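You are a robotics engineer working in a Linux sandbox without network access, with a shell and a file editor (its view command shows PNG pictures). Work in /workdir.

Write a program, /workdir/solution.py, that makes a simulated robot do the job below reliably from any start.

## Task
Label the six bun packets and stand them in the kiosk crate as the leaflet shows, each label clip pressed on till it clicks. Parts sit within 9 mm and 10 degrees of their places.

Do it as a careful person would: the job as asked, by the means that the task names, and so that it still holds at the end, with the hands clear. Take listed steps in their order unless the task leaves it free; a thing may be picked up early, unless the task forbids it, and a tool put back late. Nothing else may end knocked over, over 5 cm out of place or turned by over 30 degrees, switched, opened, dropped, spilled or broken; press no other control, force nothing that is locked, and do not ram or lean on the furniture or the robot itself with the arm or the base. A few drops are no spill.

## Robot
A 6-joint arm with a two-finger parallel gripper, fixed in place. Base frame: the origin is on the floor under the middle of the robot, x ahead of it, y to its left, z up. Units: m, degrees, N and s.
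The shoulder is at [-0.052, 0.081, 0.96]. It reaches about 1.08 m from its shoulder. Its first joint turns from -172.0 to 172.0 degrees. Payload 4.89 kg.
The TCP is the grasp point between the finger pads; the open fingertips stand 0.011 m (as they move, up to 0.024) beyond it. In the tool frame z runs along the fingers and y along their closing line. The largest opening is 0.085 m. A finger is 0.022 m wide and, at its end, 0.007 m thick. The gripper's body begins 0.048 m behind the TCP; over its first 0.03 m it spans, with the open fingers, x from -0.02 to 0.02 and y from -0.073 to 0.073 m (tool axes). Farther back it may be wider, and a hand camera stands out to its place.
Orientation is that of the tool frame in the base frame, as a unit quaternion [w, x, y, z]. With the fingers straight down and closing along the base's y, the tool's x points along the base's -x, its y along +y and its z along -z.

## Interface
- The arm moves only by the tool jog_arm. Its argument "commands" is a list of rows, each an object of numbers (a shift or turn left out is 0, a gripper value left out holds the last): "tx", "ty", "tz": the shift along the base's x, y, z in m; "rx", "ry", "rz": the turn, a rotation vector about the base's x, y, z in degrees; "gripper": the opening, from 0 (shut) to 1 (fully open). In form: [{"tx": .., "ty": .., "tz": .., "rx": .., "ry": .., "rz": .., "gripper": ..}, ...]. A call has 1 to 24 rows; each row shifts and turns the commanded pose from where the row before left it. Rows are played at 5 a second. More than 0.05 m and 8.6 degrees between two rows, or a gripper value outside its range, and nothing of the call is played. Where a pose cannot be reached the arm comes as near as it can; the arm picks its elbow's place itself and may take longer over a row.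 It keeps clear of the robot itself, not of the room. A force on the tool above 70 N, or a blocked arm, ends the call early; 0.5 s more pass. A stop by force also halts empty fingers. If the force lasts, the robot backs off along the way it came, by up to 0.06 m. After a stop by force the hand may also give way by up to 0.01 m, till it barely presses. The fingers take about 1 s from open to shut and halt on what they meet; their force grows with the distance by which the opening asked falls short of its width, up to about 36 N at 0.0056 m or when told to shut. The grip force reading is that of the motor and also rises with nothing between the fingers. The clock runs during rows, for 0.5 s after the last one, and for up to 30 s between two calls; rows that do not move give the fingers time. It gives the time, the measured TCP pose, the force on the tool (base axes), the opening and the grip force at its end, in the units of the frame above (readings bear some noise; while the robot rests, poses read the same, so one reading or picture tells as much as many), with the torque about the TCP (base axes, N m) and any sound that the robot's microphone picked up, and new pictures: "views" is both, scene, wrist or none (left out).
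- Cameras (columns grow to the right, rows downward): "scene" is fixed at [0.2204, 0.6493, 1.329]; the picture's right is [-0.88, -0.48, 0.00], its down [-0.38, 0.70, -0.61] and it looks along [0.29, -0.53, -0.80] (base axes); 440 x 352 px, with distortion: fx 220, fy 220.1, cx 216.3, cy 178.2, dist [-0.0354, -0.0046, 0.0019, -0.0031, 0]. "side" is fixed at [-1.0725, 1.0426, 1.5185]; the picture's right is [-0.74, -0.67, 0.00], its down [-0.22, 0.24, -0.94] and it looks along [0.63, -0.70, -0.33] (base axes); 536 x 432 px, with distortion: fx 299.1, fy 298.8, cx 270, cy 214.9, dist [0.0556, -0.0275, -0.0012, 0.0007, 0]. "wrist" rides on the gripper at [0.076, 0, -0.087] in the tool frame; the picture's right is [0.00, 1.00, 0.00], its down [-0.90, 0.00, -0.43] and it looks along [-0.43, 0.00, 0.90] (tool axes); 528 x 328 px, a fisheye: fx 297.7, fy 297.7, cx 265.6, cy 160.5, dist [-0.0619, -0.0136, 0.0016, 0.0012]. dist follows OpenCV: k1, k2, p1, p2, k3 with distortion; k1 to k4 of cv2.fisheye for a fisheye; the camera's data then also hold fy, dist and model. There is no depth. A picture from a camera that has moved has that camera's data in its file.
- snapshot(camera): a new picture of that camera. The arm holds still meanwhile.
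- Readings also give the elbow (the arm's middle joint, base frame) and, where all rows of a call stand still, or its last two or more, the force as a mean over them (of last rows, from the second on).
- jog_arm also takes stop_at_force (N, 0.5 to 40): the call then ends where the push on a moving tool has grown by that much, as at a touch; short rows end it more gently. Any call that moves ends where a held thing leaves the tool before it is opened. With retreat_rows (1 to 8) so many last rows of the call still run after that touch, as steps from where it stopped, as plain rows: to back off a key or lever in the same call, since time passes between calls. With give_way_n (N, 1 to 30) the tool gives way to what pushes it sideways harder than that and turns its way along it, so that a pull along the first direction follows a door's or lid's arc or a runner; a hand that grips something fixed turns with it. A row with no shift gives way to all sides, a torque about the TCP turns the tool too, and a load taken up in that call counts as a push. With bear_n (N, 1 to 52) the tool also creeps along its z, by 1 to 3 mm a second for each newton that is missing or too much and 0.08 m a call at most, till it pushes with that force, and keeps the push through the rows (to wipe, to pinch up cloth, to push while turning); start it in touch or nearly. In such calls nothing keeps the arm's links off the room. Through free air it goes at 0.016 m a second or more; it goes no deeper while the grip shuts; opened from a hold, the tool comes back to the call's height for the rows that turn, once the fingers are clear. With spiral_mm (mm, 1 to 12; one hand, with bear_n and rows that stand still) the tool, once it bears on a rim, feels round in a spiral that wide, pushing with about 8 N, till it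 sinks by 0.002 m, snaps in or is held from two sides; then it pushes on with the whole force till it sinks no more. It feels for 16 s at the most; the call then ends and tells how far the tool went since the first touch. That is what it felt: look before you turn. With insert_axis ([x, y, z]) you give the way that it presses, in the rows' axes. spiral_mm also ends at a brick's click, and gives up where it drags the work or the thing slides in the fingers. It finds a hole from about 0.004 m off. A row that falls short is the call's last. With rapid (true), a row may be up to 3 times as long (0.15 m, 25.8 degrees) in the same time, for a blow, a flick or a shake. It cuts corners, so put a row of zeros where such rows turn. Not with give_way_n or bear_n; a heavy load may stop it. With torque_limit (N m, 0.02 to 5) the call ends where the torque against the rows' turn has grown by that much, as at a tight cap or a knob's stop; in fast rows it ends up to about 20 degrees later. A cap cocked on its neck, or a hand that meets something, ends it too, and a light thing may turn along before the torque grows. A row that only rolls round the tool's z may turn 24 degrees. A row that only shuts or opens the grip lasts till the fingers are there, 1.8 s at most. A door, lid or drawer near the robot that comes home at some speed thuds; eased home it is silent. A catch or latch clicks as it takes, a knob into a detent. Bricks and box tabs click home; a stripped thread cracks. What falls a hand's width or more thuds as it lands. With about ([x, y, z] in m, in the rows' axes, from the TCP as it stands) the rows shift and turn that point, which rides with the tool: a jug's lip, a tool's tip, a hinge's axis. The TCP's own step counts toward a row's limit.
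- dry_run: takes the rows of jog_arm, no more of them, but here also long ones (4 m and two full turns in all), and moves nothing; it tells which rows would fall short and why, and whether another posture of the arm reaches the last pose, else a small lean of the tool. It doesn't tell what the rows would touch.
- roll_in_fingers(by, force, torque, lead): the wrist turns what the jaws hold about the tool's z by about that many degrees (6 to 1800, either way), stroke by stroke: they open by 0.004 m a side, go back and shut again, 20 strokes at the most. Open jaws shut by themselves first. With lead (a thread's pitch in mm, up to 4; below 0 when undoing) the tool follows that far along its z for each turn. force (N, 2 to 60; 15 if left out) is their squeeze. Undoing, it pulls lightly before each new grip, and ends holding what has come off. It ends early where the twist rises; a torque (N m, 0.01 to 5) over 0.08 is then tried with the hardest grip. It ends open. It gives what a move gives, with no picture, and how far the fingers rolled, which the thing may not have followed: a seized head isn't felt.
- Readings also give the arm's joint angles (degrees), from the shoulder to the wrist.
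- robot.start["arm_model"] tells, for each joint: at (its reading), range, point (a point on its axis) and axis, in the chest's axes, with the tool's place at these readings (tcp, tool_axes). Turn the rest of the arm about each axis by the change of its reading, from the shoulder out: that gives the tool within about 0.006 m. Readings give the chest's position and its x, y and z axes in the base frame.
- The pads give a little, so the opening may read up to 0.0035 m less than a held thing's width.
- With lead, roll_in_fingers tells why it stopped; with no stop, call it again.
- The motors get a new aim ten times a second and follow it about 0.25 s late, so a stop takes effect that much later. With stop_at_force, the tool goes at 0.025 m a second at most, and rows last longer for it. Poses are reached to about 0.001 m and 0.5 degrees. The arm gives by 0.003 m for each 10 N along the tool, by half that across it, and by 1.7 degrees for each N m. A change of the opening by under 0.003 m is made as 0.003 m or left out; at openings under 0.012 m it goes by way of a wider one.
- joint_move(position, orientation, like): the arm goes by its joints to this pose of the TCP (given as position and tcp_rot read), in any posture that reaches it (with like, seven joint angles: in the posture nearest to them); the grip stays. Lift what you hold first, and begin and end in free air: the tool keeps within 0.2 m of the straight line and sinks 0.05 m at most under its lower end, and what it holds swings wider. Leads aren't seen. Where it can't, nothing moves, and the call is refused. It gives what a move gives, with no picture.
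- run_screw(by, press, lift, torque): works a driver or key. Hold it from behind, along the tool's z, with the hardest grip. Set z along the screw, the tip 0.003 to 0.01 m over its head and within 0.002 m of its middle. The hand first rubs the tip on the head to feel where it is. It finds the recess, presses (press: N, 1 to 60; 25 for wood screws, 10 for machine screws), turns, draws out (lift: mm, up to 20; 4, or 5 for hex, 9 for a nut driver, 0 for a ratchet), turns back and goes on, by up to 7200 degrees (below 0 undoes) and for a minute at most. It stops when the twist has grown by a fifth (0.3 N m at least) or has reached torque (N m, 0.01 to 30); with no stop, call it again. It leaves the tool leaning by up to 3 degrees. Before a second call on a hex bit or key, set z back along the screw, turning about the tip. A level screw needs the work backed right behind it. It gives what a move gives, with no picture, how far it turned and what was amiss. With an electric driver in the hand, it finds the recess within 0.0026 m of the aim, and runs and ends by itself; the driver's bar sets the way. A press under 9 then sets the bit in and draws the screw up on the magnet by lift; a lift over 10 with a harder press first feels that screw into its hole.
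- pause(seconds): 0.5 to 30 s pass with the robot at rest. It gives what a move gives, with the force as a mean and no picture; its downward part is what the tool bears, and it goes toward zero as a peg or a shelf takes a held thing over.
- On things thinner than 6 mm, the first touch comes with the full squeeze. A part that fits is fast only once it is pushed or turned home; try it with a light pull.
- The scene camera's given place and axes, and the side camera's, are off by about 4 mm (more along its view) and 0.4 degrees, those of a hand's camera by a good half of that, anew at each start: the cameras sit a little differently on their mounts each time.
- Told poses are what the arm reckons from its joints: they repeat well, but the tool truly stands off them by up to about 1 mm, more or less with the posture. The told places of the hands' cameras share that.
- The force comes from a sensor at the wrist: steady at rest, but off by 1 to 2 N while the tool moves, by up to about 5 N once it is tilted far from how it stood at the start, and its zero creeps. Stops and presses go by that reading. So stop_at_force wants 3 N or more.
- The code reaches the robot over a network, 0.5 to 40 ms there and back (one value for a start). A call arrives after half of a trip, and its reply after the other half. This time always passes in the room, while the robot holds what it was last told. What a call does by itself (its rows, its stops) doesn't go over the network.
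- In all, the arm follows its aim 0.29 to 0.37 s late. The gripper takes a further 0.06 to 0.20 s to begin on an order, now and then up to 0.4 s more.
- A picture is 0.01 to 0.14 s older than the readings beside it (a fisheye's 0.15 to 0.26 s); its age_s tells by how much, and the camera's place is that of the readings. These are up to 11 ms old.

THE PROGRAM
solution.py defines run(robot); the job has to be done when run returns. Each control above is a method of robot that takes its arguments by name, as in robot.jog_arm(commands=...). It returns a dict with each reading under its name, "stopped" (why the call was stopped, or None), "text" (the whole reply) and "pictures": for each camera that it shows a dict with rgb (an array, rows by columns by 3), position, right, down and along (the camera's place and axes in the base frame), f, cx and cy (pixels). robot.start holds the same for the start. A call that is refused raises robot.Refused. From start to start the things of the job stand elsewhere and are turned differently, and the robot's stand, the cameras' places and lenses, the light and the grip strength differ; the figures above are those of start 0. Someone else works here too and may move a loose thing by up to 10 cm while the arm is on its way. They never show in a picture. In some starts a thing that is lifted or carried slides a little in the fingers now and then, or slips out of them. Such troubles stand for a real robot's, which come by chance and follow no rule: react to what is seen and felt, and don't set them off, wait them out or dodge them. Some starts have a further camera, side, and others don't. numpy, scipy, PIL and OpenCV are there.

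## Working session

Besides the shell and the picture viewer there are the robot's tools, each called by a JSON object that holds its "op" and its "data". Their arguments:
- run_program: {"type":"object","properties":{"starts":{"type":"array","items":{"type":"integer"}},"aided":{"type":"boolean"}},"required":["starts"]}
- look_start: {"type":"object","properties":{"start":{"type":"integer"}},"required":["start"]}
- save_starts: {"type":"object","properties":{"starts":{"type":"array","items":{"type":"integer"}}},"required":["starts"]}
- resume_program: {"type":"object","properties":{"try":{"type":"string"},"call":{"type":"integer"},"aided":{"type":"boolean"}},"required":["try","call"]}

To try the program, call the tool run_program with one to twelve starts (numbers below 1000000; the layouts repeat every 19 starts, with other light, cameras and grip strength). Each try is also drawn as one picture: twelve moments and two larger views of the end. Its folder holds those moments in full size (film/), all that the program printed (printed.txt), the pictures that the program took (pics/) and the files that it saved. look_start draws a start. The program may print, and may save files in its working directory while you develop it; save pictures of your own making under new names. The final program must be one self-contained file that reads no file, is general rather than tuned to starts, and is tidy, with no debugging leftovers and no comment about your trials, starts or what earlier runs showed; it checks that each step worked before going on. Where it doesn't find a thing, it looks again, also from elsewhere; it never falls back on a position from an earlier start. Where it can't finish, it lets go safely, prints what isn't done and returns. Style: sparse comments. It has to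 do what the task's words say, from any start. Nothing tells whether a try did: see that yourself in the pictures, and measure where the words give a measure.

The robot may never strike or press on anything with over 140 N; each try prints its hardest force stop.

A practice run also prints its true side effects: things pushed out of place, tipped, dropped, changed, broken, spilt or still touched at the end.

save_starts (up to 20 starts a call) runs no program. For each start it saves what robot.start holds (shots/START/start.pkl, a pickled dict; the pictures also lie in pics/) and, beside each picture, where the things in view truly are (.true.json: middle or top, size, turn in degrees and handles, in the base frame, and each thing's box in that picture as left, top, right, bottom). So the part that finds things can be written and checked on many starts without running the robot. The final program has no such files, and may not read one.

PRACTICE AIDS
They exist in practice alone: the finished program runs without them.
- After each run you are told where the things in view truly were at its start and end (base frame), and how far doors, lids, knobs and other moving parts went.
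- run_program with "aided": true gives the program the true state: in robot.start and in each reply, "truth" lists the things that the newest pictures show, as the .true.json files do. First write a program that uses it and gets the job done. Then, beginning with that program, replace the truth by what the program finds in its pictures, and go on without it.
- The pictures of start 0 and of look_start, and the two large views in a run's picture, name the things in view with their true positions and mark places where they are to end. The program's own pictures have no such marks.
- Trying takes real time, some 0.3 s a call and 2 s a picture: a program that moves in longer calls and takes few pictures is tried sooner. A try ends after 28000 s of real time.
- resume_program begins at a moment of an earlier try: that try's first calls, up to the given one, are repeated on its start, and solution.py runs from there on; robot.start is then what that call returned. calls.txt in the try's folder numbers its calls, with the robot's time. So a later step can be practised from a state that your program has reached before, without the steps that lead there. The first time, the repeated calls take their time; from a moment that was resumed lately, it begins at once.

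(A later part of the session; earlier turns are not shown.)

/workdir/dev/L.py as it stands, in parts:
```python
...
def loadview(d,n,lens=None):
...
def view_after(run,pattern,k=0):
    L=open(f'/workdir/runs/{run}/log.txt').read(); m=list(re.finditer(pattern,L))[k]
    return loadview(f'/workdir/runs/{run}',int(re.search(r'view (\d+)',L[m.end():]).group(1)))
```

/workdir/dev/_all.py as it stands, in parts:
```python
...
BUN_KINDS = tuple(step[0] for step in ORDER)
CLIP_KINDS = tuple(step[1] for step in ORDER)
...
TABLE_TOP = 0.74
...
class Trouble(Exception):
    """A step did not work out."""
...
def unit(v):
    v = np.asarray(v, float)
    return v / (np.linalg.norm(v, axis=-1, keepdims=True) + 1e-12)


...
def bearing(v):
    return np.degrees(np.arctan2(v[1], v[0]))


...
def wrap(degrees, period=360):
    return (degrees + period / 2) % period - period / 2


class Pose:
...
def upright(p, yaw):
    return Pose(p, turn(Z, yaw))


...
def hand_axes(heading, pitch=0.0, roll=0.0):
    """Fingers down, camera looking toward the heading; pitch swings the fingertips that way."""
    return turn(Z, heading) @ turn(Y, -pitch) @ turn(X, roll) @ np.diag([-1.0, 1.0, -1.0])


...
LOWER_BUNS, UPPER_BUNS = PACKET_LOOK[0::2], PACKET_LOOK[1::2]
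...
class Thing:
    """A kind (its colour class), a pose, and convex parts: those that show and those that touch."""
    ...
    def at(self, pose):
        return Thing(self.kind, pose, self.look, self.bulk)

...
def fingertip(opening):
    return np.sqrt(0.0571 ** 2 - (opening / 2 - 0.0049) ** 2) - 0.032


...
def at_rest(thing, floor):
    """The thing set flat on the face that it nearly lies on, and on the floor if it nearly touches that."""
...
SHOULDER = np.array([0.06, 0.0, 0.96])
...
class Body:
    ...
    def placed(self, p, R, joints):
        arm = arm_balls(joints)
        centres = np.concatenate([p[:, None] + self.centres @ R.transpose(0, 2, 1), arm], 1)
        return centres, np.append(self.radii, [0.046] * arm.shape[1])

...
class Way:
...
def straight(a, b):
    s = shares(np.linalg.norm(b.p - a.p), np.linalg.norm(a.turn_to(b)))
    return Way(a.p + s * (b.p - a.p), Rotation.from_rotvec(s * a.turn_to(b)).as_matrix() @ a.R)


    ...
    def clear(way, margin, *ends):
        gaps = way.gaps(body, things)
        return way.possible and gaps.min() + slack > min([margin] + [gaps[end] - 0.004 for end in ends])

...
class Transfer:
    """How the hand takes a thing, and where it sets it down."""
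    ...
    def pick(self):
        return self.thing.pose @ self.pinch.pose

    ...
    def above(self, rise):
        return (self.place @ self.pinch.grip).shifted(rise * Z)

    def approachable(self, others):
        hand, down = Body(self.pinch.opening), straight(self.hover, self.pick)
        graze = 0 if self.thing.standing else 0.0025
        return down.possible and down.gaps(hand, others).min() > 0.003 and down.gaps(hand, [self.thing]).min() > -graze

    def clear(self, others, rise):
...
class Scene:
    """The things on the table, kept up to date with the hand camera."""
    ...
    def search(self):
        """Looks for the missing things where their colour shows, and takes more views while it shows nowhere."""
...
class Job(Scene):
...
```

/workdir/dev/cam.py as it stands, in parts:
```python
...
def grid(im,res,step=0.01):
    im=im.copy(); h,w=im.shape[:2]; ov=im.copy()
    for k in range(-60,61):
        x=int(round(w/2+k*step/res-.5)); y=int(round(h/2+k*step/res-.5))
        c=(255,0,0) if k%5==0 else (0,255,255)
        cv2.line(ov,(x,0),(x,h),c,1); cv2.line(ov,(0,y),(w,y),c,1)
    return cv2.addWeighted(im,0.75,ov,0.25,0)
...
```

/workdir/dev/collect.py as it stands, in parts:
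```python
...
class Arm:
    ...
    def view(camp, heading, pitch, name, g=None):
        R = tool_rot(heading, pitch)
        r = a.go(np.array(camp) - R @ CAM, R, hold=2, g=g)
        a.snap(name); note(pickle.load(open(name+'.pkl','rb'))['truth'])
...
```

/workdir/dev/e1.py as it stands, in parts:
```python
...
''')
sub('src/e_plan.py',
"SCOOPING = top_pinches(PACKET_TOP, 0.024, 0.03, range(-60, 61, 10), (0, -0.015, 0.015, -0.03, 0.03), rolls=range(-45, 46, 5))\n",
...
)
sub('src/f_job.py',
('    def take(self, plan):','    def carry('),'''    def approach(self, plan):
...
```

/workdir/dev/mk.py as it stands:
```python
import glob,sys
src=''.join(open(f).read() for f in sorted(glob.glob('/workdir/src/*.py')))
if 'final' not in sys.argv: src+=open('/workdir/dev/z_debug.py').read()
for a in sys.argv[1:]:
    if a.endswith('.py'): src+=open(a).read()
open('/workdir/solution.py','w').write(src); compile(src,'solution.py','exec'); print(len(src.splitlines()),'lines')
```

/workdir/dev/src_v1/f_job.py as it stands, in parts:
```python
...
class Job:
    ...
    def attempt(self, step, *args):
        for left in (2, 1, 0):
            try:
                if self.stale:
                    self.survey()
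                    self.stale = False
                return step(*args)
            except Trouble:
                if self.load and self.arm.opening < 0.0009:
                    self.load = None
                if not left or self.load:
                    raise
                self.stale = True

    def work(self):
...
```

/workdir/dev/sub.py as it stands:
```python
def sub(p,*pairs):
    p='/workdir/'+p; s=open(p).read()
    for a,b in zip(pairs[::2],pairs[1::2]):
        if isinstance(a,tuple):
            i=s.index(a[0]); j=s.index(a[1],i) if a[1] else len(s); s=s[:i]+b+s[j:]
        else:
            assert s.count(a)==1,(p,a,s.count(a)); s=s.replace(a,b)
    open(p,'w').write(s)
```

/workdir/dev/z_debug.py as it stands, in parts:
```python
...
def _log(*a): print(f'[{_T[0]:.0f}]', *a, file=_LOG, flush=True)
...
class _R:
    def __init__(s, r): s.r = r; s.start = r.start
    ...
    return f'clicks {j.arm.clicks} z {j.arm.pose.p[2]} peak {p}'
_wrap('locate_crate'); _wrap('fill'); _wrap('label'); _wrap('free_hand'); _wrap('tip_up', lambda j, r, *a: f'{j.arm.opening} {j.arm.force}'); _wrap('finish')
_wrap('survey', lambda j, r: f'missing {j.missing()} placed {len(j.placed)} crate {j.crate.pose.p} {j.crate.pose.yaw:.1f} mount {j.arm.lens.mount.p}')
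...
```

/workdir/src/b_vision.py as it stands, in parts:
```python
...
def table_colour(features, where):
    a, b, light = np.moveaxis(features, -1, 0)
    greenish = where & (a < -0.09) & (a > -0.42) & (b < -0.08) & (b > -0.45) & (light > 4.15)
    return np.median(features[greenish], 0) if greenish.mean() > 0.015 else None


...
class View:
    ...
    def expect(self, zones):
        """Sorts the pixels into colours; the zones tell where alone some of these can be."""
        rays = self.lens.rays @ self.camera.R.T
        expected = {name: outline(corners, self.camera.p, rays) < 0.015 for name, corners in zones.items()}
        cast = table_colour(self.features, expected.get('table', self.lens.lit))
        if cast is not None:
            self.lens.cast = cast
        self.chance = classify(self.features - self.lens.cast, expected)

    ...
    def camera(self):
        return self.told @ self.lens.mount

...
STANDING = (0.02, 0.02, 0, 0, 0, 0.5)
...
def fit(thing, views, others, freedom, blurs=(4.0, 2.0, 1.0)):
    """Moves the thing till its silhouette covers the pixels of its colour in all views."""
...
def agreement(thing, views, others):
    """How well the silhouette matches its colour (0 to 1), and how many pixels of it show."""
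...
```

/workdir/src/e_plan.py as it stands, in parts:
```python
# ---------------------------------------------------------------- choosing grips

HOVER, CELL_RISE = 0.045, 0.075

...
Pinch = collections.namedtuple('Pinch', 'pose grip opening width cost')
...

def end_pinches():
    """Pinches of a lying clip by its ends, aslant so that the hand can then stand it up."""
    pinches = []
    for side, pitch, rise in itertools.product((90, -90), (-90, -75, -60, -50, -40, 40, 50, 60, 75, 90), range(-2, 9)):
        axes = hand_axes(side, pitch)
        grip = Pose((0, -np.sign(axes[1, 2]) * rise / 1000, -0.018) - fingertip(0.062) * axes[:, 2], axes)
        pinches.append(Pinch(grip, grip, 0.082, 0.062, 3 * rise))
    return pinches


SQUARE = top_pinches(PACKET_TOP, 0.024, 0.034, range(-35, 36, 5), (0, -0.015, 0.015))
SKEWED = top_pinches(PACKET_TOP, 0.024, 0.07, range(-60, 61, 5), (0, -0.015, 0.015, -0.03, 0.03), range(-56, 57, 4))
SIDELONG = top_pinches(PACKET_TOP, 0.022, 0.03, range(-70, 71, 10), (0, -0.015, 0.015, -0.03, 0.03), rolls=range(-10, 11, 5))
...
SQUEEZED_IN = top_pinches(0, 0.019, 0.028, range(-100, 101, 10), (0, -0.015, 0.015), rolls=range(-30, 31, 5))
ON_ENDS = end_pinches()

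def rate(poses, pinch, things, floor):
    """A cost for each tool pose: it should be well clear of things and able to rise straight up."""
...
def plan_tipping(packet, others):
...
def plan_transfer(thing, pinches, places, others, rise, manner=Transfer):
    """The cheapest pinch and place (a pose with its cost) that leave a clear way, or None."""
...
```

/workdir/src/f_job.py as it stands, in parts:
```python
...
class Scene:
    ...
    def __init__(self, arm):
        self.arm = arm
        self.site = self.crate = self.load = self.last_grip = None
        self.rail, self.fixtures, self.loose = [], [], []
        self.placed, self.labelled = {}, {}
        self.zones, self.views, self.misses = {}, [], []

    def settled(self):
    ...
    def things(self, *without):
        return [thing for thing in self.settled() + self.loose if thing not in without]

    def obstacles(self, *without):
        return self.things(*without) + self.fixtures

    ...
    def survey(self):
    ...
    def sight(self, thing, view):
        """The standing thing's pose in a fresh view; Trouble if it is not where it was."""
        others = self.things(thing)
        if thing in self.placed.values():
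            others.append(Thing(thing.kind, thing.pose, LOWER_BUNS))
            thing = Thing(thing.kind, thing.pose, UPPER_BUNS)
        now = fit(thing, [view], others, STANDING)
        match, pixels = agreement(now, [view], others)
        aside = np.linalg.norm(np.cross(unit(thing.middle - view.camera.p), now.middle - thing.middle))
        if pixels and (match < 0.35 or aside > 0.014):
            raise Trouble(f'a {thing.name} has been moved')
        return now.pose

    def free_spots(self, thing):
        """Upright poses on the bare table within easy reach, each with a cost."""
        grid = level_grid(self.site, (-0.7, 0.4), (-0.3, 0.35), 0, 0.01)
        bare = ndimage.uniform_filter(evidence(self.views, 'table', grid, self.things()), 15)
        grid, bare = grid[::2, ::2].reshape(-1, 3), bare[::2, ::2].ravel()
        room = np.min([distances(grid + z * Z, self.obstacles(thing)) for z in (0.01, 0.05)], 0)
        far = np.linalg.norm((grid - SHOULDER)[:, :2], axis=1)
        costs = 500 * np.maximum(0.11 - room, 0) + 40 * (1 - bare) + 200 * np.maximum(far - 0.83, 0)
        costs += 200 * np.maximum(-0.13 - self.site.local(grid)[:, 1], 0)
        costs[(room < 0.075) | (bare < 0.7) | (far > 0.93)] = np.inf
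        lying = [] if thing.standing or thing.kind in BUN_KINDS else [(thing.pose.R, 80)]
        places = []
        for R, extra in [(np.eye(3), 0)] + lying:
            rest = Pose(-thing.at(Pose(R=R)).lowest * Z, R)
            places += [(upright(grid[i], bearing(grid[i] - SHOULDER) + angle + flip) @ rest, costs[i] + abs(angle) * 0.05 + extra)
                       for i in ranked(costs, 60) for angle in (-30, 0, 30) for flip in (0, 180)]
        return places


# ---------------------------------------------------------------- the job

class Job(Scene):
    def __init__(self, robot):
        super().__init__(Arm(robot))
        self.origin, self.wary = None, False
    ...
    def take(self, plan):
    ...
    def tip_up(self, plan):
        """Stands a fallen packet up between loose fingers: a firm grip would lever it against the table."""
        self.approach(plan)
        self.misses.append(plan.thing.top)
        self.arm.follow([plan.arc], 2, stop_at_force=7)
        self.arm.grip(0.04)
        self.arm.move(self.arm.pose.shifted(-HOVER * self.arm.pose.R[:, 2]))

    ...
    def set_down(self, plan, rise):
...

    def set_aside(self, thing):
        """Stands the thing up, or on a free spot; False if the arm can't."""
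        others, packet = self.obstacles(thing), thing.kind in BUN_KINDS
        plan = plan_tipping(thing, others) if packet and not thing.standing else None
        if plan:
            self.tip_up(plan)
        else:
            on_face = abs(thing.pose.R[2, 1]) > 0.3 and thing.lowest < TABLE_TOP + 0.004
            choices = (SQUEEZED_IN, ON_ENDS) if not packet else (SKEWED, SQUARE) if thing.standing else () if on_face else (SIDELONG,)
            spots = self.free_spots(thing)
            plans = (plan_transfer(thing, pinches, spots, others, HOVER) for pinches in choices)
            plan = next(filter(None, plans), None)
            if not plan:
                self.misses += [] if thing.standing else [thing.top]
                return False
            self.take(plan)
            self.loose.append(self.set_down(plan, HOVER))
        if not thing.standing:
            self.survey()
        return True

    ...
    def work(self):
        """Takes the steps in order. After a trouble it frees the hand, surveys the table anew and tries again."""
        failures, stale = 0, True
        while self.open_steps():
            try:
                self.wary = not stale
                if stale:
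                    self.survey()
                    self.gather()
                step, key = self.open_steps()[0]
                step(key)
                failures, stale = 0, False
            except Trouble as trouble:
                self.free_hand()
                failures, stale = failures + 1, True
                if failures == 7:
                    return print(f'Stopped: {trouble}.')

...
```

View /workdir/v/a.png

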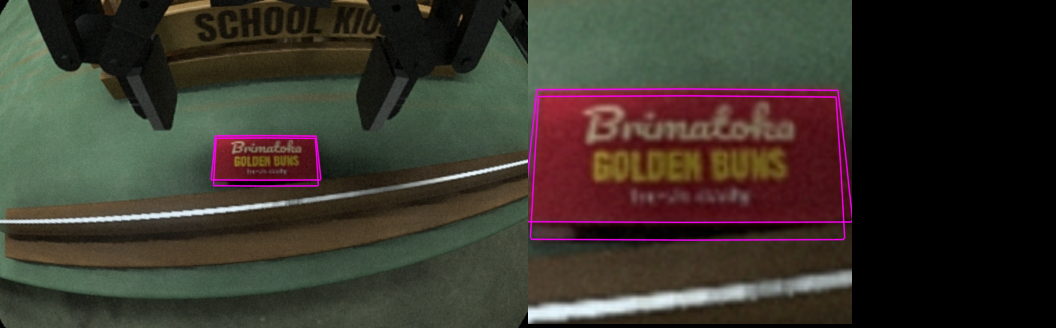

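```bash
cd /workdir/dev; cat > /tmp/e.py <<'E'
from sub import sub
sub('src/b_vision.py',
 "        cast = table_colour(", "        expected['grey'] = expected['blue'] = self.rgb.min(-1) < 215\n        cast = table_colour(")
sub('src/e_plan.py',
 ("def end_pinches():", "SQUARE = "), '''def end_pinches(pitches):
    """Pinches of a lying clip by its ends, the fingers' lowest corner just above the table."""
    pinches = []
    for side, pitch, sign, depth, extra in itertools.product((90, -90), pitches, (1, -1), (18, 12, 23), range(3)):
        axes, rise = hand_axes(side, sign * pitch), 11 * np.cos(np.radians(pitch)) - 2 + extra
        tips = np.array([0, -np.sign(axes[1, 2]) * rise, -depth]) / 1000
        grip = Pose(tips - fingertip(0.062) * axes[:, 2], axes)
        pinches.append(Pinch(grip, grip, 0.082, 0.062, 3 * extra + abs(depth - 18)))
    return pinches


''',
 "ON_ENDS = end_pinches()", "RIGHTING, ON_ENDS = end_pinches((40, 50, 60)), end_pinches((60, 75, 90, 105, 120))")
sub('src/e_plan.py', "11 * np.cos(np.radians(pitch))", "11 * abs(np.cos(np.radians(pitch)))")
sub('src/f_job.py',
 ("    def free_spots(self, thing):", "        grid = level_grid"), '''    def free_spots(self, thing, angles=(-30, 0, 30, 150, 180, 210)):
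        """Upright poses on the bare table within easy reach, each with a cost."""
''',
 ("        lying = [] if", "\n\n# ------"), '''        return [(upright(grid[i], bearing(grid[i] - SHOULDER) + angle), costs[i] + 0.05 * abs(wrap(angle, 180)))
                for i in ranked(costs, 60) for angle in angles]

    def lying_spots(self, clip):
        """Poses of the clip lying on a free spot from which the hand can stand it up."""
        rest = Pose(-clip.at(Pose(R=clip.pose.R)).lowest * Z, clip.pose.R)
        spots, others = self.free_spots(clip, range(0, 360, 30))[:360], self.obstacles(clip)
        costs = np.min([rate([spot @ rest @ pinch.pose for spot, _ in spots], pinch, others, TABLE_TOP)
                        for pinch in RIGHTING if pinch.cost == 6], 0)
        return [(spot @ rest, cost + 2 * more) for (spot, cost), more in zip(spots, costs) if np.isfinite(more)]
''',
 ("        others, packet = self.obstacles(thing)", "        if not thing.standing:\n            self.survey()"), '''        others = self.obstacles(thing)
        plan = next(filter(None, self.plans_aside(thing, others)), None)
        if isinstance(plan, Tipping):
            self.tip_up(plan)
        elif plan:
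            self.take(plan)
            self.loose.append(self.set_down(plan, HOVER))
        else:
            self.misses += [] if thing.standing else [thing.top]
            return False
''',
 "    def set_aside(self, thing):\n", '''    def plans_aside(self, thing):
        """Plans that stand the thing up or on a free spot, the plainest first; None for one that can't be."""
        others, spots = self.obstacles(thing), self.free_spots(thing)
        if thing.kind in CLIP_KINDS:
            for pinches in (SQUEEZED_IN, RIGHTING):
                yield plan_transfer(thing, pinches, spots, others, HOVER)
            yield plan_transfer(thing, ON_ENDS, self.lying_spots(thing), others, HOVER)
        elif thing.standing:
            for pinches in (SKEWED, SQUARE):
                yield plan_transfer(thing, pinches, spots, others, HOVER)
        else:
            yield plan_tipping(thing, others)
            if abs(thing.pose.R[2, 1]) < 0.3 or thing.lowest > TABLE_TOP + 0.004:
                yield plan_transfer(thing, SIDELONG, spots, others, HOVER)

    def set_aside(self, thing):
''',
 "        others = self.obstacles(thing)\n        plan = next(filter(None, self.plans_aside(thing, others)), None)\n",
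 "        plan = next(filter(None, self.plans_aside(thing)), None)\n",
 ("        others = self.things(thing)\n        if thing in self.placed", "    def free_spots"), '''        others, seen = self.things(thing), thing
        if thing in self.placed.values():
            others.append(Thing(thing.kind, thing.pose, LOWER_BUNS))
            seen = Thing(thing.kind, thing.pose, UPPER_BUNS)
        now = fit(seen, [view], others, STANDING)
        match, pixels = agreement(now, [view], others)
        aside = np.linalg.norm(np.cross(unit(seen.middle - view.camera.p), now.middle - seen.middle))
        if not pixels or (match > 0.35 and aside < 0.014):
            return now.pose
        # One poor view does not outweigh surveys that keep showing the thing there.
        if self.failures > 1:
            return thing.pose
        self.placed = {key: packet for key, packet in self.placed.items() if packet is not thing}
        raise Trouble(f'a {thing.name} has been moved')

''',
 "        self.zones, self.views, self.misses = {}, [], []\n", "        self.zones, self.views, self.misses, self.failures = {}, [], [], 0\n",
 "        failures, stale = 0, True\n", "        stale = True\n",
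 "                failures, stale = 0, False\n", "                self.failures, stale = 0, False\n",
 "                failures, stale = failures + 1, True\n                if failures == 7:", "                self.failures, stale = self.failures + 1, True\n                if self.failures == 7:")
E
python3 -c "
import sys; sys.path.insert(0,'.'); exec(open('/tmp/e.py').read())"; cat t36.py; sed -i "s/_wrap('locate_crate');/_wrap('locate_crate'); _wrap('back_off', quiet=True);/" z_debug.py; grep -n "back_off" z_debug.py | cut -c1-100
```

```text
from L import *
import collections
class A: pass
for run in ('024_start27','024_start30','024_start31','024_start34'):
    L=open(f'/workdir/runs/{run}/log.txt').read(); n0=int(re.search(r'DROP blue.*?view (\d+)',L,re.S).group(1))
    v=view_after(run,r'\] set_aside blue.*TILT'); t=[t for t in v.loose if not t.standing and t.kind=='blue'][0]; others=[o for o in v.things if o is not t]+v.fixtures
    sc=Scene(None); sc.site=v.site; sc.views=[loadview('/workdir/runs/'+run,n,v.lens) for n in range(n0,n0+6)]; sc.loose=v.things; sc.fixtures=v.fixtures
    places=sc.free_spots(t); up=[p for p in places if p[1]<79]
    c=rate([t.pose@p.pose for p in ON_ENDS],ON_ENDS[0],others,t.lowest)
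    print(run,len(places),len(up),np.isfinite(c).sum(),sorted({round(Pose(R=ON_ENDS[k].grip.R@np.diag([-1,1,-1])).tilt) for k in np.flatnonzero(np.isfinite(c))}))
    why=collections.Counter()
    for k in np.flatnonzero(np.isfinite(c)):
        e=rate([p@ON_ENDS[k].grip for p,_ in up],ON_ENDS[k],others,TABLE_TOP)
        for j in ranked(e,3):
            p=Transfer(t,ON_ENDS[k],up[j][0],0); into=straight(p.above(HOVER),p.above(0))
            why[(round(Pose(R=ON_ENDS[k].grip.R@np.diag([-1,1,-1])).tilt),bool(into.possible),bool(p.approachable(others)),bool(p.clear(others,HOVER)))]+=1
        if not np.isfinite(e).any(): why['no end',round(Pose(R=ON_ENDS[k].grip.R@np.diag([-1,1,-1])).tilt)]+=1
    print('  ',dict(why))
    t0=time.time(); p=plan_transfer(t,ON_ENDS,places,others,HOVER); print('  ',p.cost,time.time()-t0)
66:_wrap('locate_crate'); _wrap('back_off', quiet=True); _wrap('fill'); _wrap('label'); _wrap('free_
```

```bash
cd /workdir/dev; sed -i "s/ _wrap('back_off', quiet=True);//" z_debug.py; cat >> z_debug.py <<'E'
_bo = Job.back_off
def _b(self, plan, reason):
    _log('   back_off width', self.arm.opening, 'F', self.arm.force, 'off', (self.arm.pose.p - plan.pick.p) * 1000); _bo(self, plan, reason)
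Job.back_off = _b
E
cat > t36.py <<'E'
from L import *
def mkjob(run,v,n0):
    sc=Job.__new__(Job); Scene.__init__(sc,None); sc.site=v.site; sc.views=[loadview('/workdir/runs/'+run,n,v.lens) for n in range(n0,n0+6)]; sc.loose=v.things; sc.fixtures=v.fixtures
    return sc
def show(p): return None if not p else (round(Pose(R=p.pinch.grip.R@np.diag([-1,1,-1])).tilt),p.pinch.opening,round(p.cost),p.place.p,round(p.place.tilt))
if __name__=='__main__':
  for run,k in (('024_start27','blue'),('024_start30','blue'),('024_start31','blue'),('024_start34','blue'),('025_start36','red')):
    L=open(f'/workdir/runs/{run}/log.txt').read(); n0=int(re.search(r'(DROP blue|label something slipped).*?view (\d+)',L,re.S).group(2))
    v=view_after(run,r'\] set_aside %s.*TILT'%k); t=[t for t in v.loose if not t.standing and t.kind==k][0]
    sc=mkjob(run,v,n0); t.pose=at_rest(t,TABLE_TOP).pose
    for it in range(2):
        t0=time.time(); p=next(filter(None,sc.plans_aside(t)),None); print(run,it,show(p),round(time.time()-t0,1))
        if not p or p.place.tilt<10: break
        t.pose=p.place
E
python3 t36.py
```

```text
024_start27 0 (75, 0.082, 13, array([0.5043, 0.2501, 0.7427]), 95) 0.9
024_start27 1 (60, 0.082, 13, array([0.5043, 0.2501, 0.7427]), 95) 1.5
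024_start30 0 (105, 0.082, 17, array([0.6157, 0.3411, 0.7427]), 95) 0.8
024_start30 1 (60, 0.082, 16, array([0.6157, 0.3411, 0.7427]), 95) 1.1
024_start31 0 (120, 0.082, 8, array([0.5153, 0.6924, 0.7427]), 95) 1.0
024_start31 1 (60, 0.082, 9, array([0.5294, 0.6782, 0.7427]), 95) 2.3
024_start34 0 (60, 0.082, 6, array([0.5863, 0.5926, 0.7427]), 95) 2.1
024_start34 1 (60, 0.082, 7, array([0.6428, 0.5924, 0.7427]), 95) 1.5
025_start36 0 (90, 0.082, 27, array([0.5438, 0.4071, 0.7427]), 95) 0.9
025_start36 1 (75, 0.082, 3, array([0.5438, 0.4071, 0.7427]), 95) 3.1
```

```bash
cd /workdir/dev; cat > /tmp/e.py <<'E'
from sub import sub
sub('src/f_job.py',
 ("    def free_spots(self, thing,", "        grid = level_grid"), '''    def free_spots(self, thing, R=np.eye(3), angles=(-30, 0, 30, 150, 180, 210)):
        """Poses of the thing on the bare table within easy reach, each with a cost."""
''',
 ("        return [(upright(grid[i]", "\n\n# ------"), '''        rest = Pose(-thing.at(Pose(R=R)).lowest * Z, R)
        return [(upright(grid[i], bearing(grid[i] - SHOULDER) + angle) @ rest, costs[i] + 0.05 * abs(wrap(angle, 180)))
                for i in ranked(costs, 360 // len(angles)) for angle in angles]

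    def lying_spots(self, clip):
        """Poses of the clip lying on a free spot from which the hand can stand it up."""
        spots, others = self.free_spots(clip, clip.pose.R, range(0, 360, 30)), self.obstacles(clip)
        costs = np.min([rate([spot @ pinch.pose for spot, _ in spots], pinch, others, TABLE_TOP)
                        for pinch in RIGHTING if pinch.cost == 6], 0)
        return [(spot, cost + 2 * more) for (spot, cost), more in zip(spots, costs) if np.isfinite(more)]
''')
E
python3 -c "
import sys; sys.path.insert(0,'.'); exec(open('/tmp/e.py').read())"; python3 t36.py
```

```text
024_start27 0 (75, 0.082, 13, array([0.5043, 0.2501, 0.7427]), 95) 0.8
024_start27 1 (50, 0.082, 31, array([0.5043, 0.2501, 0.77  ]), 0) 0.7
024_start30 0 (105, 0.082, 17, array([0.6157, 0.3411, 0.7427]), 95) 0.7
024_start30 1 (60, 0.082, 16, array([0.6157, 0.3411, 0.7427]), 95) 0.9
024_start31 0 (120, 0.082, 8, array([0.5153, 0.6924, 0.7427]), 95) 0.8
024_start31 1 (50, 0.082, 9, array([0.5294, 0.6782, 0.77  ]), 0) 0.3
024_start34 0 (50, 0.082, 4, array([0.6428, 0.5924, 0.77  ]), 0) 0.3
025_start36 0 (90, 0.082, 27, array([0.5438, 0.4071, 0.7427]), 95) 0.8
025_start36 1 (40, 0.082, 3, array([0.5438, 0.4071, 0.77  ]), 0) 0.3
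```

```bash
cd /workdir/dev; cat > /tmp/e.py <<'E'
from sub import sub
sub('src/f_job.py',
 "    def free_spots(self, thing, R=np.eye(3), angles=(-30, 0, 30, 150, 180, 210)):", "    def free_spots(self, thing, R=np.eye(3)):",
 "        rest = Pose(-thing.at(Pose(R=R)).lowest * Z, R)\n", "        rest = Pose(-thing.at(Pose(R=R)).lowest * Z, R)\n        angles = (-30, 0, 30, 150, 180, 210) if thing.kind in BUN_KINDS else range(0, 360, 30)\n",
 "ranked(costs, 360 // len(angles))", "ranked(costs, 60)",
 "self.free_spots(clip, clip.pose.R, range(0, 360, 30))", "self.free_spots(clip, clip.pose.R)")
E
python3 -c "
import sys; sys.path.insert(0,'.'); exec(open('/tmp/e.py').read())"; python3 t36.py
```

```text
024_start27 0 (75, 0.082, 13, array([0.5043, 0.2501, 0.7427]), 95) 1.0
024_start27 1 (50, 0.082, 31, array([0.5043, 0.2501, 0.77  ]), 0) 1.0
024_start30 0 (105, 0.082, 17, array([0.6157, 0.3411, 0.7427]), 95) 0.7
024_start30 1 (60, 0.082, 16, array([0.6157, 0.3411, 0.7427]), 95) 1.0
024_start31 0 (120, 0.082, 8, array([0.5153, 0.6924, 0.7427]), 95) 1.3
024_start31 1 (50, 0.082, 9, array([0.5294, 0.6782, 0.77  ]), 0) 0.3
024_start34 0 (50, 0.082, 4, array([0.6428, 0.5924, 0.77  ]), 0) 0.3
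025_start36 0 (90, 0.082, 27, array([0.5438, 0.4071, 0.7427]), 95) 1.3
025_start36 1 (40, 0.082, 3, array([0.5438, 0.4071, 0.77  ]), 0) 0.3
```

```bash
cd /workdir/dev; cat > t38.py <<'E'
from t36 import *
import collections
run,k='024_start30','blue'
L=open(f'/workdir/runs/{run}/log.txt').read(); n0=int(re.search(r'(DROP blue|label something slipped).*?view (\d+)',L,re.S).group(2))
v=view_after(run,r'\] set_aside %s.*TILT'%k); t=[t for t in v.loose if not t.standing and t.kind==k][0]
sc=mkjob(run,v,n0); t.pose=at_rest(t,TABLE_TOP).pose
p=next(filter(None,sc.plans_aside(t)),None); t.pose=p.place
others=sc.obstacles(t); up=sc.free_spots(t); print(len(up),len(sc.lying_spots(t)), {tuple(p.p.round(2)) for p,_ in up})
c=rate([t.pose@p.pose for p in RIGHTING],RIGHTING[0],others,t.lowest)
why=collections.Counter()
for k in np.flatnonzero(np.isfinite(c)):
    e=rate([p@RIGHTING[k].grip for p,_ in up],RIGHTING[k],others,TABLE_TOP); key=round(Pose(R=RIGHTING[k].grip.R@np.diag([-1,1,-1])).tilt),RIGHTING[k].cost,round(RIGHTING[k].grip.R[2,0],1)
    for j in ranked(e,3):
        p=Transfer(t,RIGHTING[k],up[j][0],0); into=straight(p.above(HOVER),p.above(0))
        why[(key,bool(into.possible),bool(p.approachable(others)),bool(p.clear(others,HOVER)))]+=1
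    if not np.isfinite(e).any(): why['no end',key]+=1
for k in why: print(k,why[k])
E
python3 t38.py
```

```text
372 129 {(np.float64(0.74), np.float64(0.58), np.float64(0.77)), (np.float64(0.6), np.float64(0.36), np.float64(0.77)), (np.float64(0.66), np.float64(0.64), np.float64(0.77)), (np.float64(0.77), np.float64(0.58), np.float64(0.77)), (np.float64(0.67), np.float64(0.68), np.float64(0.77)), (np.float64(0.72), np.float64(0.61), np.float64(0.77)), (np.float64(0.72), np.float64(0.64), np.float64(0.77)), (np.float64(0.59), np.float64(0.6), np.float64(0.77)), (np.float64(0.63), np.float64(0.38), np.float64(0.77)), (np.float64(0.55), np.float64(0.58), np.float64(0.77)), (np.float64(0.67), np.float64(0.65), np.float64(0.77)), (np.float64(0.73), np.float64(0.62), np.float64(0.77)), (np.float64(0.69), np.float64(0.67), np.float64(0.77)), (np.float64(0.76), np.float64(0.6), np.float64(0.77)), (np.float64(0.98), np.float64(0.06), np.float64(0.77)), (np.float64(0.6), np.float64(0.61), np.float64(0.77)), (np.float64(0.76), np.float64(0.57), np.float64(0.77)), (np.float64(0.57), np.float64(0.58), np.float64(0.77)), (np.float64(0.59), np.float64(0.31), np.float64(0.77)), (np.float64(0.59), np.float64(0.37), np.float64(0.77)), (np.float64(0.62), np.float64(0.34), np.float64(0.77)), (np.float64(0.69), np.float64(0.64), np.float64(0.77)), (np.float64(0.63), np.float64(0.36), np.float64(0.77)), (np.float64(0.73), np.float64(0.6), np.float64(0.77)), (np.float64(0.62), np.float64(0.37), np.float64(0.77)), (np.float64(0.6), np.float64(0.38), np.float64(0.77)), (np.float64(0.7), np.float64(0.62), np.float64(0.77)), (np.float64(0.64), np.float64(0.37), np.float64(0.77)), (np.float64(0.7), np.float64(0.65), np.float64(0.77)), (np.float64(0.74), np.float64(0.61), np.float64(0.77)), (np.float64(0.6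), np.float64(0.33), np.float64(0.77))}
('no end', (60, 0, np.float64(-0.9))) 1
('no end', (60, 3, np.float64(-0.9))) 1
('no end', (60, 6, np.float64(-0.9))) 2
('no end', (60, 9, np.float64(-0.9))) 1
('no end', (60, 12, np.float64(-0.9))) 1
('no end', (60, 5, np.float64(-0.9))) 1
('no end', (60, 8, np.float64(-0.9))) 1
('no end', (60, 11, np.float64(-0.9))) 1
```

```bash
cd /workdir/dev; cat > /tmp/e.py <<'E'
from sub import sub
sub('src/f_job.py',
 ("        spots, others = self.free_spots(clip, clip.pose.R)", "        return [(spot, cost + 2"), '''        spots, others = self.free_spots(clip, clip.pose.R), self.obstacles(clip)
        stands = self.free_spots(clip)

        def rated(places, pinch):
            return rate([place @ pinch.grip for place, _ in places], pinch, others, TABLE_TOP)

        costs = np.min([rated(spots, pinch) + rated(stands, pinch).min() for pinch in RIGHTING if pinch.cost == 6], 0)
''',
 "        if thing.kind in CLIP_KINDS:\n            for pinches in (SQUEEZED_IN", "        if thing.kind in CLIP_KINDS and spots:\n            for pinches in (SQUEEZED_IN",
 "        elif thing.standing:\n            for pinches in (SKEWED", "        elif thing.standing:\n            for pinches in (SKEWED",
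 "        else:\n            yield plan_tipping", "        elif thing.kind in BUN_KINDS:\n            yield plan_tipping")
E
python3 -c "
import sys; sys.path.insert(0,'.'); exec(open('/tmp/e.py').read())"; python3 t36.py; cd ..; python3 dev/mk.py; grep -n " 54[0-9]\.[0-9] s" runs/025_start36/calls.txt
```

```text
024_start27 0 (75, 0.082, 13, array([0.5043, 0.2501, 0.7427]), 95) 2.2
024_start27 1 (40, 0.082, 15, array([0.5043, 0.2501, 0.77  ]), 0) 0.2
024_start30 0 (105, 0.082, 16, array([0.6157, 0.3411, 0.7427]), 95) 1.7
024_start30 1 (40, 0.082, 20, array([0.6157, 0.3693, 0.77  ]), 0) 0.4
024_start31 0 (120, 0.082, 8, array([0.5153, 0.6924, 0.7427]), 95) 3.2
024_start31 1 (50, 0.082, 9, array([0.5294, 0.6782, 0.77  ]), 0) 0.3
024_start34 0 (50, 0.082, 4, array([0.6428, 0.5924, 0.77  ]), 0) 0.3
025_start36 0 (90, 0.082, 27, array([0.5438, 0.4071, 0.7427]), 95) 3.0
025_start36 1 (40, 0.082, 3, array([0.5438, 0.4071, 0.77  ]), 0) 0.3
1663 lines
275:275 541.4 s jog_arm
276:276 542.5 s jog_arm
277:277 543.6 s jog_arm
278:278 545.3 s jog_arm
279:279 549.3 s jog_arm
```

{"op": "run_program", "data": {"starts": [36,37,40,41,42,43], "aided": true}}

```text
start 36: the program ran to its end; ended at 639 s after 331 calls; force stops 0; side effects: none; picture: runs/026_start36/film.png
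truly, at the start (base frame, m): golden bun packet middle [0.754, 0.475, 0.819], turned 101.0 degrees; golden bun packet middle [0.983, 0.004, 0.819], turned 154.0 degrees; sugared bun packet middle [1.008, 0.35, 0.819], turned 115.0 degrees; sugared bun packet middle [0.717, 0.592, 0.819], turned 32.0 degrees; cocoa bun packet middle [0.586, 0.521, 0.819], turned 5.0 degrees; cocoa bun packet middle [1.097, 0.101, 0.819], turned 152.0 degrees; red label clip middle [0.794, 0.032, 0.777], turned -45.0 degrees; red label clip middle [0.633, 0.193, 0.777], turned -45.0 degrees; green label clip middle [0.579, 0.247, 0.777], turned -45.0 degrees; green label clip middle [0.74, 0.086, 0.777], turned -45.0 degrees; blue label clip middle [0.687, 0.14, 0.777], turned -45.0 degrees; blue label clip middle [0.848, -0.021, 0.777], turned -45.0 degrees; label rail middle [0.714, 0.113, 0.765], turned -45.0 degrees
truly, at the end (base frame, m): golden bun packet middle [0.867, 0.157, 0.827], turned -46.0 degrees; golden bun packet middle [0.773, 0.252, 0.827], turned 135.0 degrees; sugared bun packet middle [0.823, 0.305, 0.827], turned -45.0 degrees; sugared bun packet middle [0.918, 0.208, 0.827], turned -45.0 degrees; cocoa bun packet middle [0.873, 0.355, 0.827], turned -45.0 degrees; cocoa bun packet middle [0.971, 0.256, 0.827], turned 135.0 degrees; red label clip middle [0.773, 0.252, 0.893], turned -45.0 degrees; red label clip middle [0.867, 0.157, 0.893], turned -46.0 degrees; green label clip middle [0.823, 0.305, 0.893], turned -45.0 degrees; green label clip middle [0.918, 0.208, 0.893], turned -45.0 degrees; blue label clip middle [0.971, 0.256, 0.893], turned -46.0 degrees; blue label clip middle [0.873, 0.355, 0.893], turned -45.0 degrees; label rail middle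 [0.714, 0.113, 0.765], turned -45.0 degrees; wooden kiosk crate middle [0.87, 0.255, 0.776], turned -45.0 degrees
truly, parts that move: gift box right lid wing turns from 90 (shut) to 0 (open) degrees: 0 at the start, 0 to 0 on the way, 0 at the end; gift box right back ear turns from 90 (shut) to 0 (open) degrees: 0 at the start, 0 to 0 on the way, 0 at the end; gift box right inner wall turns from 90 (shut) to 0 (open) degrees: 0 at the start, 0 to 0 on the way, 0 at the end; gift box right wall top turns from 90 (shut) to 0 (open) degrees: 0 at the start, 0 to 0 on the way, 0 at the end

start 37: the program ran to its end; ended at 510 s after 278 calls; force stops 0; side effects: none; picture: runs/026_start37/film.png
truly, at the start (base frame, m): golden bun packet middle [0.684, 0.471, 0.819], turned 82.0 degrees; golden bun packet middle [0.847, -0.007, 0.819], turned -47.0 degrees; sugared bun packet middle [1.089, 0.186, 0.819], turned -172.0 degrees; sugared bun packet middle [0.555, 0.402, 0.819], turned -43.0 degrees; cocoa bun packet middle [0.445, 0.364, 0.819], turned 17.0 degrees; cocoa bun packet middle [1.009, 0.092, 0.819], turned -52.0 degrees; red label clip middle [0.748, -0.036, 0.777], turned -46.0 degrees; red label clip middle [0.59, 0.129, 0.777], turned -46.0 degrees; green label clip middle [0.537, 0.184, 0.777], turned -46.0 degrees; green label clip middle [0.695, 0.019, 0.777], turned -46.0 degrees; blue label clip middle [0.643, 0.074, 0.777], turned -46.0 degrees; blue label clip middle [0.8, -0.09, 0.777], turned -46.0 degrees; label rail middle [0.669, 0.047, 0.765], turned -46.0 degrees
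truly, at the end (base frame, m): golden bun packet middle [0.665, 0.216, 0.827], turned -45.0 degrees; golden bun packet middle [0.763, 0.115, 0.827], turned -45.0 degrees; sugared bun packet middle [0.714, 0.265, 0.827], turned 135.0 degrees; sugared bun packet middle [0.812, 0.168, 0.827], turned 135.0 degrees; cocoa bun packet middle [0.862, 0.221, 0.827], turned -45.0 degrees; cocoa bun packet middle [0.766, 0.317, 0.827], turned 135.0 degrees; red label clip middle [0.665, 0.216, 0.893], turned -45.0 degrees; red label clip middle [0.763, 0.115, 0.893], turned -45.0 degrees; green label clip middle [0.714, 0.265, 0.893], turned -44.0 degrees; green label clip middle [0.812, 0.168, 0.893], turned -45.0 degrees; blue label clip middle [0.862, 0.221, 0.893], turned -45.0 degrees; blue label clip middle [0.766, 0.317, 0.893], turned -45.0 degrees; label rail middle [0.669, 0.047, 0.765], turned -46.0 degrees; wooden kiosk crate middle [0.764, 0.22, 0.776], turned -45.0 degrees
truly, parts that move: gift box right inner wall turns from 90 (shut) to 0 (open) degrees: 0 at the start, 0 to 0 on the way, 0 at the end

start 40: the program ran to its end; ended at 506 s after 276 calls; force stops 0; side effects: none; picture: runs/026_start40/film.png
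truly, at the start (base frame, m): golden bun packet middle [0.728, 0.583, 0.819], turned 145.0 degrees; golden bun packet middle [0.948, -0.022, 0.819], turned -128.0 degrees; sugared bun packet middle [1.058, 0.169, 0.819], turned -32.0 degrees; sugared bun packet middle [0.702, 0.472, 0.819], turned 142.0 degrees; cocoa bun packet middle [0.603, 0.391, 0.819], turned -30.0 degrees; cocoa bun packet middle [0.991, 0.115, 0.819], turned -50.0 degrees; red label clip middle [0.771, 0.06, 0.777], turned -47.0 degrees; red label clip middle [0.614, 0.226, 0.777], turned -47.0 degrees; green label clip middle [0.562, 0.281, 0.777], turned -47.0 degrees; green label clip middle [0.718, 0.115, 0.777], turned -47.0 degrees; blue label clip middle [0.666, 0.17, 0.777], turned -47.0 degrees; blue label clip middle [0.823, 0.005, 0.777], turned -47.0 degrees
truly, at the end (base frame, m): golden bun packet middle [0.737, 0.288, 0.827], turned 135.0 degrees; golden bun packet middle [0.834, 0.189, 0.827], turned 135.0 degrees; sugared bun packet middle [0.782, 0.343, 0.827], turned -45.0 degrees; sugared bun packet middle [0.881, 0.242, 0.827], turned -45.0 degrees; cocoa bun packet middle [0.936, 0.289, 0.827], turned -45.0 degrees; cocoa bun packet middle [0.837, 0.389, 0.827], turned -45.0 degrees; red label clip middle [0.737, 0.288, 0.893], turned -45.0 degrees; red label clip middle [0.834, 0.189, 0.893], turned -45.0 degrees; green label clip middle [0.782, 0.343, 0.893], turned -45.0 degrees; green label clip middle [0.881, 0.242, 0.893], turned -45.0 degrees; blue label clip middle [0.936, 0.289, 0.893], turned -45.0 degrees; blue label clip middle [0.837, 0.389, 0.893], turned -45.0 degrees; label rail middle [0.692, 0.143, 0.765], turned -47.0 degrees; wooden kiosk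 crate middle [0.834, 0.29, 0.776], turned -45.0 degrees

start 41: the program ran to its end; ended at 731 s after 409 calls; force stops 0; side effects: none; picture: runs/026_start41/film.png
truly, at the start (base frame, m): golden bun packet middle [0.652, 0.521, 0.819], turned 127.0 degrees; golden bun packet middle [0.967, -0.005, 0.819], turned -32.0 degrees; sugared bun packet middle [1.093, 0.161, 0.819], turned 21.0 degrees; sugared bun packet middle [0.671, 0.369, 0.819], turned -31.0 degrees; cocoa bun packet middle [0.533, 0.369, 0.819], turned 111.0 degrees; cocoa bun packet middle [1.02, 0.085, 0.819], turned -44.0 degrees; red label clip middle [0.796, 0.019, 0.777], turned -38.0 degrees; red label clip middle [0.616, 0.159, 0.777], turned -38.0 degrees; green label clip middle [0.556, 0.206, 0.777], turned -38.0 degrees; green label clip middle [0.736, 0.066, 0.777], turned -38.0 degrees; blue label clip middle [0.676, 0.113, 0.777], turned -38.0 degrees; blue label clip middle [0.856, -0.028, 0.777], turned -38.0 degrees
truly, at the end (base frame, m): golden bun packet middle [0.834, 0.119, 0.827], turned 135.0 degrees; golden bun packet middle [0.736, 0.217, 0.827], turned 135.0 degrees; sugared bun packet middle [0.782, 0.272, 0.827], turned -45.0 degrees; sugared bun packet middle [0.883, 0.171, 0.827], turned -45.0 degrees; cocoa bun packet middle [0.935, 0.221, 0.827], turned -45.0 degrees; cocoa bun packet middle [0.838, 0.321, 0.827], turned -45.0 degrees; red label clip middle [0.736, 0.217, 0.893], turned -45.0 degrees; red label clip middle [0.834, 0.119, 0.893], turned -45.0 degrees; green label clip middle [0.782, 0.272, 0.893], turned -45.0 degrees; green label clip middle [0.883, 0.171, 0.893], turned -45.0 degrees; blue label clip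 middle [0.935, 0.221, 0.893], turned -45.0 degrees; blue label clip middle [0.838, 0.321, 0.893], turned -44.0 degrees; label rail middle [0.706, 0.089, 0.765], turned -38.0 degrees; wooden kiosk crate middle [0.834, 0.22, 0.776], turned -45.0 degrees
truly, parts that move: gift box right inner wall turns from 90 (shut) to 0 (open) degrees: 0 at the start, 0 to 0 on the way, 0 at the end; gift box right lid wing turns from 90 (shut) to 0 (open) degrees: 0 at the start, 0 to 0 on the way, 0 at the end

start 42: the program ran to its end; ended at 581 s after 301 calls; force stops 0; side effects: none; picture: runs/026_start42/film.png
truly, at the start (base frame, m): golden bun packet middle [0.714, 0.576, 0.819], turned -64.0 degrees; golden bun packet middle [0.926, 0.066, 0.819], turned -78.0 degrees; sugared bun packet middle [1.089, 0.229, 0.819], turned -112.0 degrees; sugared bun packet middle [0.612, 0.428, 0.819], turned -70.0 degrees; cocoa bun packet middle [0.909, 0.434, 0.819], turned 142.0 degrees; cocoa bun packet middle [1.042, 0.13, 0.819], turned -41.0 degrees; red label clip middle [0.728, 0.151, 0.777], turned -42.0 degrees; red label clip middle [0.558, 0.303, 0.777], turned -42.0 degrees; green label clip middle [0.501, 0.354, 0.777], turned -42.0 degrees; green label clip middle [0.672, 0.202, 0.777], turned -42.0 degrees; blue label clip middle [0.615, 0.252, 0.777], turned -42.0 degrees; blue label clip middle [0.785, 0.101, 0.777], turned -42.0 degrees; red sticker middle [0.387, 0.6, 0.815], turned -45.0 degrees; label feeder middle [0.421, 0.634, 0.777], turned -45.0 degrees; gift box right inner wall middle [0.293, 0.69, 0.741], turned to 0.0 degrees (shut 90.0, open 0.0); gift box right front ear middle [0.189, 0.683, 0.741], turned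 to -0.0 degrees (shut 90.0, open 0.0)
truly, at the end (base frame, m): golden bun packet middle [0.833, 0.188, 0.827], turned 135.0 degrees; golden bun packet middle [0.736, 0.287, 0.827], turned 135.0 degrees; sugared bun packet middle [0.784, 0.338, 0.827], turned 135.0 degrees; sugared bun packet middle [0.883, 0.24, 0.827], turned 134.0 degrees; cocoa bun packet middle [0.934, 0.291, 0.827], turned 135.0 degrees; cocoa bun packet middle [0.835, 0.388, 0.827], turned -45.0 degrees; red label clip middle [0.833, 0.188, 0.893], turned -45.0 degrees; red label clip middle [0.736, 0.287, 0.893], turned -45.0 degrees; green label clip middle [0.784, 0.338, 0.893], turned -45.0 degrees; green label clip middle [0.883, 0.24, 0.893], turned -46.0 degrees; blue label clip middle [0.934, 0.291, 0.893], turned -45.0 degrees; blue label clip middle [0.835, 0.388, 0.893], turned -45.0 degrees; label rail middle [0.643, 0.227, 0.765], turned -42.0 degrees; wooden kiosk crate middle [0.834, 0.29, 0.776], turned -45.0 degrees
truly, parts that move: gift box right inner wall turns from 90 (shut) to 0 (open) degrees: 0 at the start, 0 to 0 on the way, 0 at the end; gift box right front ear turns from 90 (shut) to 0 (open) degrees: -0 at the start, -0 to -0 on the way, -0 at the end; gift box right lid wing turns from 90 (shut) to 0 (open) degrees: 0 at the start, 0 to 0 on the way, 0 at the end

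start 43: the program ran to its end; ended at 557 s after 303 calls; force stops 0; side effects: none; picture: runs/026_start43/film.png
truly, at the start (base frame, m): golden bun packet middle [0.406, 0.802, 0.819], turned -177.0 degrees; golden bun packet middle [0.684, 0.521, 0.819], turned 110.0 degrees; sugared bun packet middle [0.646, 0.766, 0.819], turned -156.0 degrees; sugared bun packet middle [0.137, 0.753, 0.819], turned 41.0 degrees; cocoa bun packet middle [0.128, 0.61, 0.819], turned -102.0 degrees; cocoa bun packet middle [0.64, 0.659, 0.819], turned -25.0 degrees; red label clip middle [0.449, 0.466, 0.777], turned 2.0 degrees; red label clip middle [0.221, 0.459, 0.777], turned 2.0 degrees; green label clip middle [0.145, 0.456, 0.777], turned 2.0 degrees; green label clip middle [0.373, 0.464, 0.777], turned 2.0 degrees; blue label clip middle [0.297, 0.461, 0.777], turned 2.0 degrees; blue label clip middle [0.525, 0.469, 0.777], turned 2.0 degrees
truly, at the end (base frame, m): golden bun packet middle [0.456, 0.577, 0.827], turned 180.0 degrees; golden bun packet middle [0.316, 0.576, 0.827], turned 0.0 degrees; sugared bun packet middle [0.317, 0.646, 0.827], turned 180.0 degrees; sugared bun packet middle [0.453, 0.647, 0.827], turned 0.0 degrees; cocoa bun packet middle [0.454, 0.722, 0.827], turned -180.0 degrees; cocoa bun packet middle [0.314, 0.722, 0.827], turned -180.0 degrees; red label clip middle [0.456, 0.577, 0.893], turned 0.0 degrees; red label clip middle [0.316, 0.576, 0.893], turned 0.0 degrees; green label clip middle [0.317, 0.646, 0.893], turned 0.0 degrees; green label clip middle [0.453, 0.647, 0.893], turned 0.0 degrees; blue label clip middle [0.454, 0.722, 0.893], turned 0.0 degrees; blue label clip middle [0.314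, 0.722, 0.893], turned 0.0 degrees; label rail middle [0.335, 0.463, 0.765], turned 2.0 degrees; wooden kiosk crate middle [0.385, 0.645, 0.776], turned 0.0 degrees
```

```bash
cd /workdir; for s in 36 37 40 41 42 43; do echo == $s; grep -E "!!|OFF|set_aside|examine|tip_up|reply|back_off" runs/026_start$s/log.txt | grep -v "heard: snap" | grep -v "stopped\b.*touch" | cut -c1-200 | head -30; done
```

```text
== 36
[31] set_aside sugared@[1.009 0.351 0.74 ]
[77]   -> set_aside True 
[77] set_aside cocoa@[1.098 0.103 0.74 ]
[120]   -> set_aside True 
[480]    reply ['stopped in row 18: the held thing left the tool; the commanded pose is now the measured one'] [0.8691 0.1548 0.9301] [0.9 0.5 0.6]
[480]   !! lower something slipped out of the fingers
[480]   !! fill something slipped out of the fingers
[489]    OFF golden bun packet [0.866, 0.156, 0.827] yaw -45.0 tilt 0 by 0.190
== 37
== 40
== 41
[280]    OFF sugared bun packet [0.781, 0.273, 0.827] yaw -45.0 tilt 0 by 0.009
[369]    reply ['stopped in row 5: the held thing left the tool; the commanded pose is now the measured one'] [0.6528 0.5206 0.9938] [ 1.3 -1.6  0.3]
[369]   !! carry something slipped out of the fingers
[369]   !! fill something slipped out of the fingers
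[375]    OFF golden bun packet [0.654, 0.522, 0.819] yaw 126.0 tilt 0 by 0.612
[393] examine golden [0.6533 0.5763 0.765 ]
[421]   -> examine True missing [] last ['golden@[0.654 0.522 0.74 ]'] [0.6537 0.5219 0.819 ] 
[436]    reply ['stopped in row 5: the held thing left the tool; the commanded pose is now the measured one'] [0.6515 0.5228 0.9976] [ 0.7 -1.2  0.2]
[436]   !! carry something slipped out of the fingers
[436]   !! fill something slipped out of the fingers
[462] examine golden [0.6533 0.5763 0.765 ]
[490]   -> examine True missing [] last ['golden@[0.652 0.521 0.74 ]'] [0.6524 0.5209 0.819 ] 
[542]    reply ['heard: thud', 'stopped in row 8: the held thing left the tool; the commanded pose is now the measured one'] [0.9244 0.0036 1.0759] [ 0.3 -0.7 -0.2]
[542]   !! carry something slipped out of the fingers
[542]   !! fill something slipped out of the fingers
[550]    OFF golden bun packet [0.951, -0.001, 0.819] yaw -33.0 tilt 0 by 0.170
[567] examine golden [0.9206 0.0199 0.825 ]
[595]   -> examine True missing [] last ['golden@[ 0.95 -0.    0.74]'] [ 0.9502 -0.0003  0.819 ] 
== 42
[30] set_aside sugared@[1.089 0.229 0.74 ]
[87]   -> set_aside True 
== 43
[132]   !! take a red clip has been moved
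[132]   !! label a red clip has been moved
```

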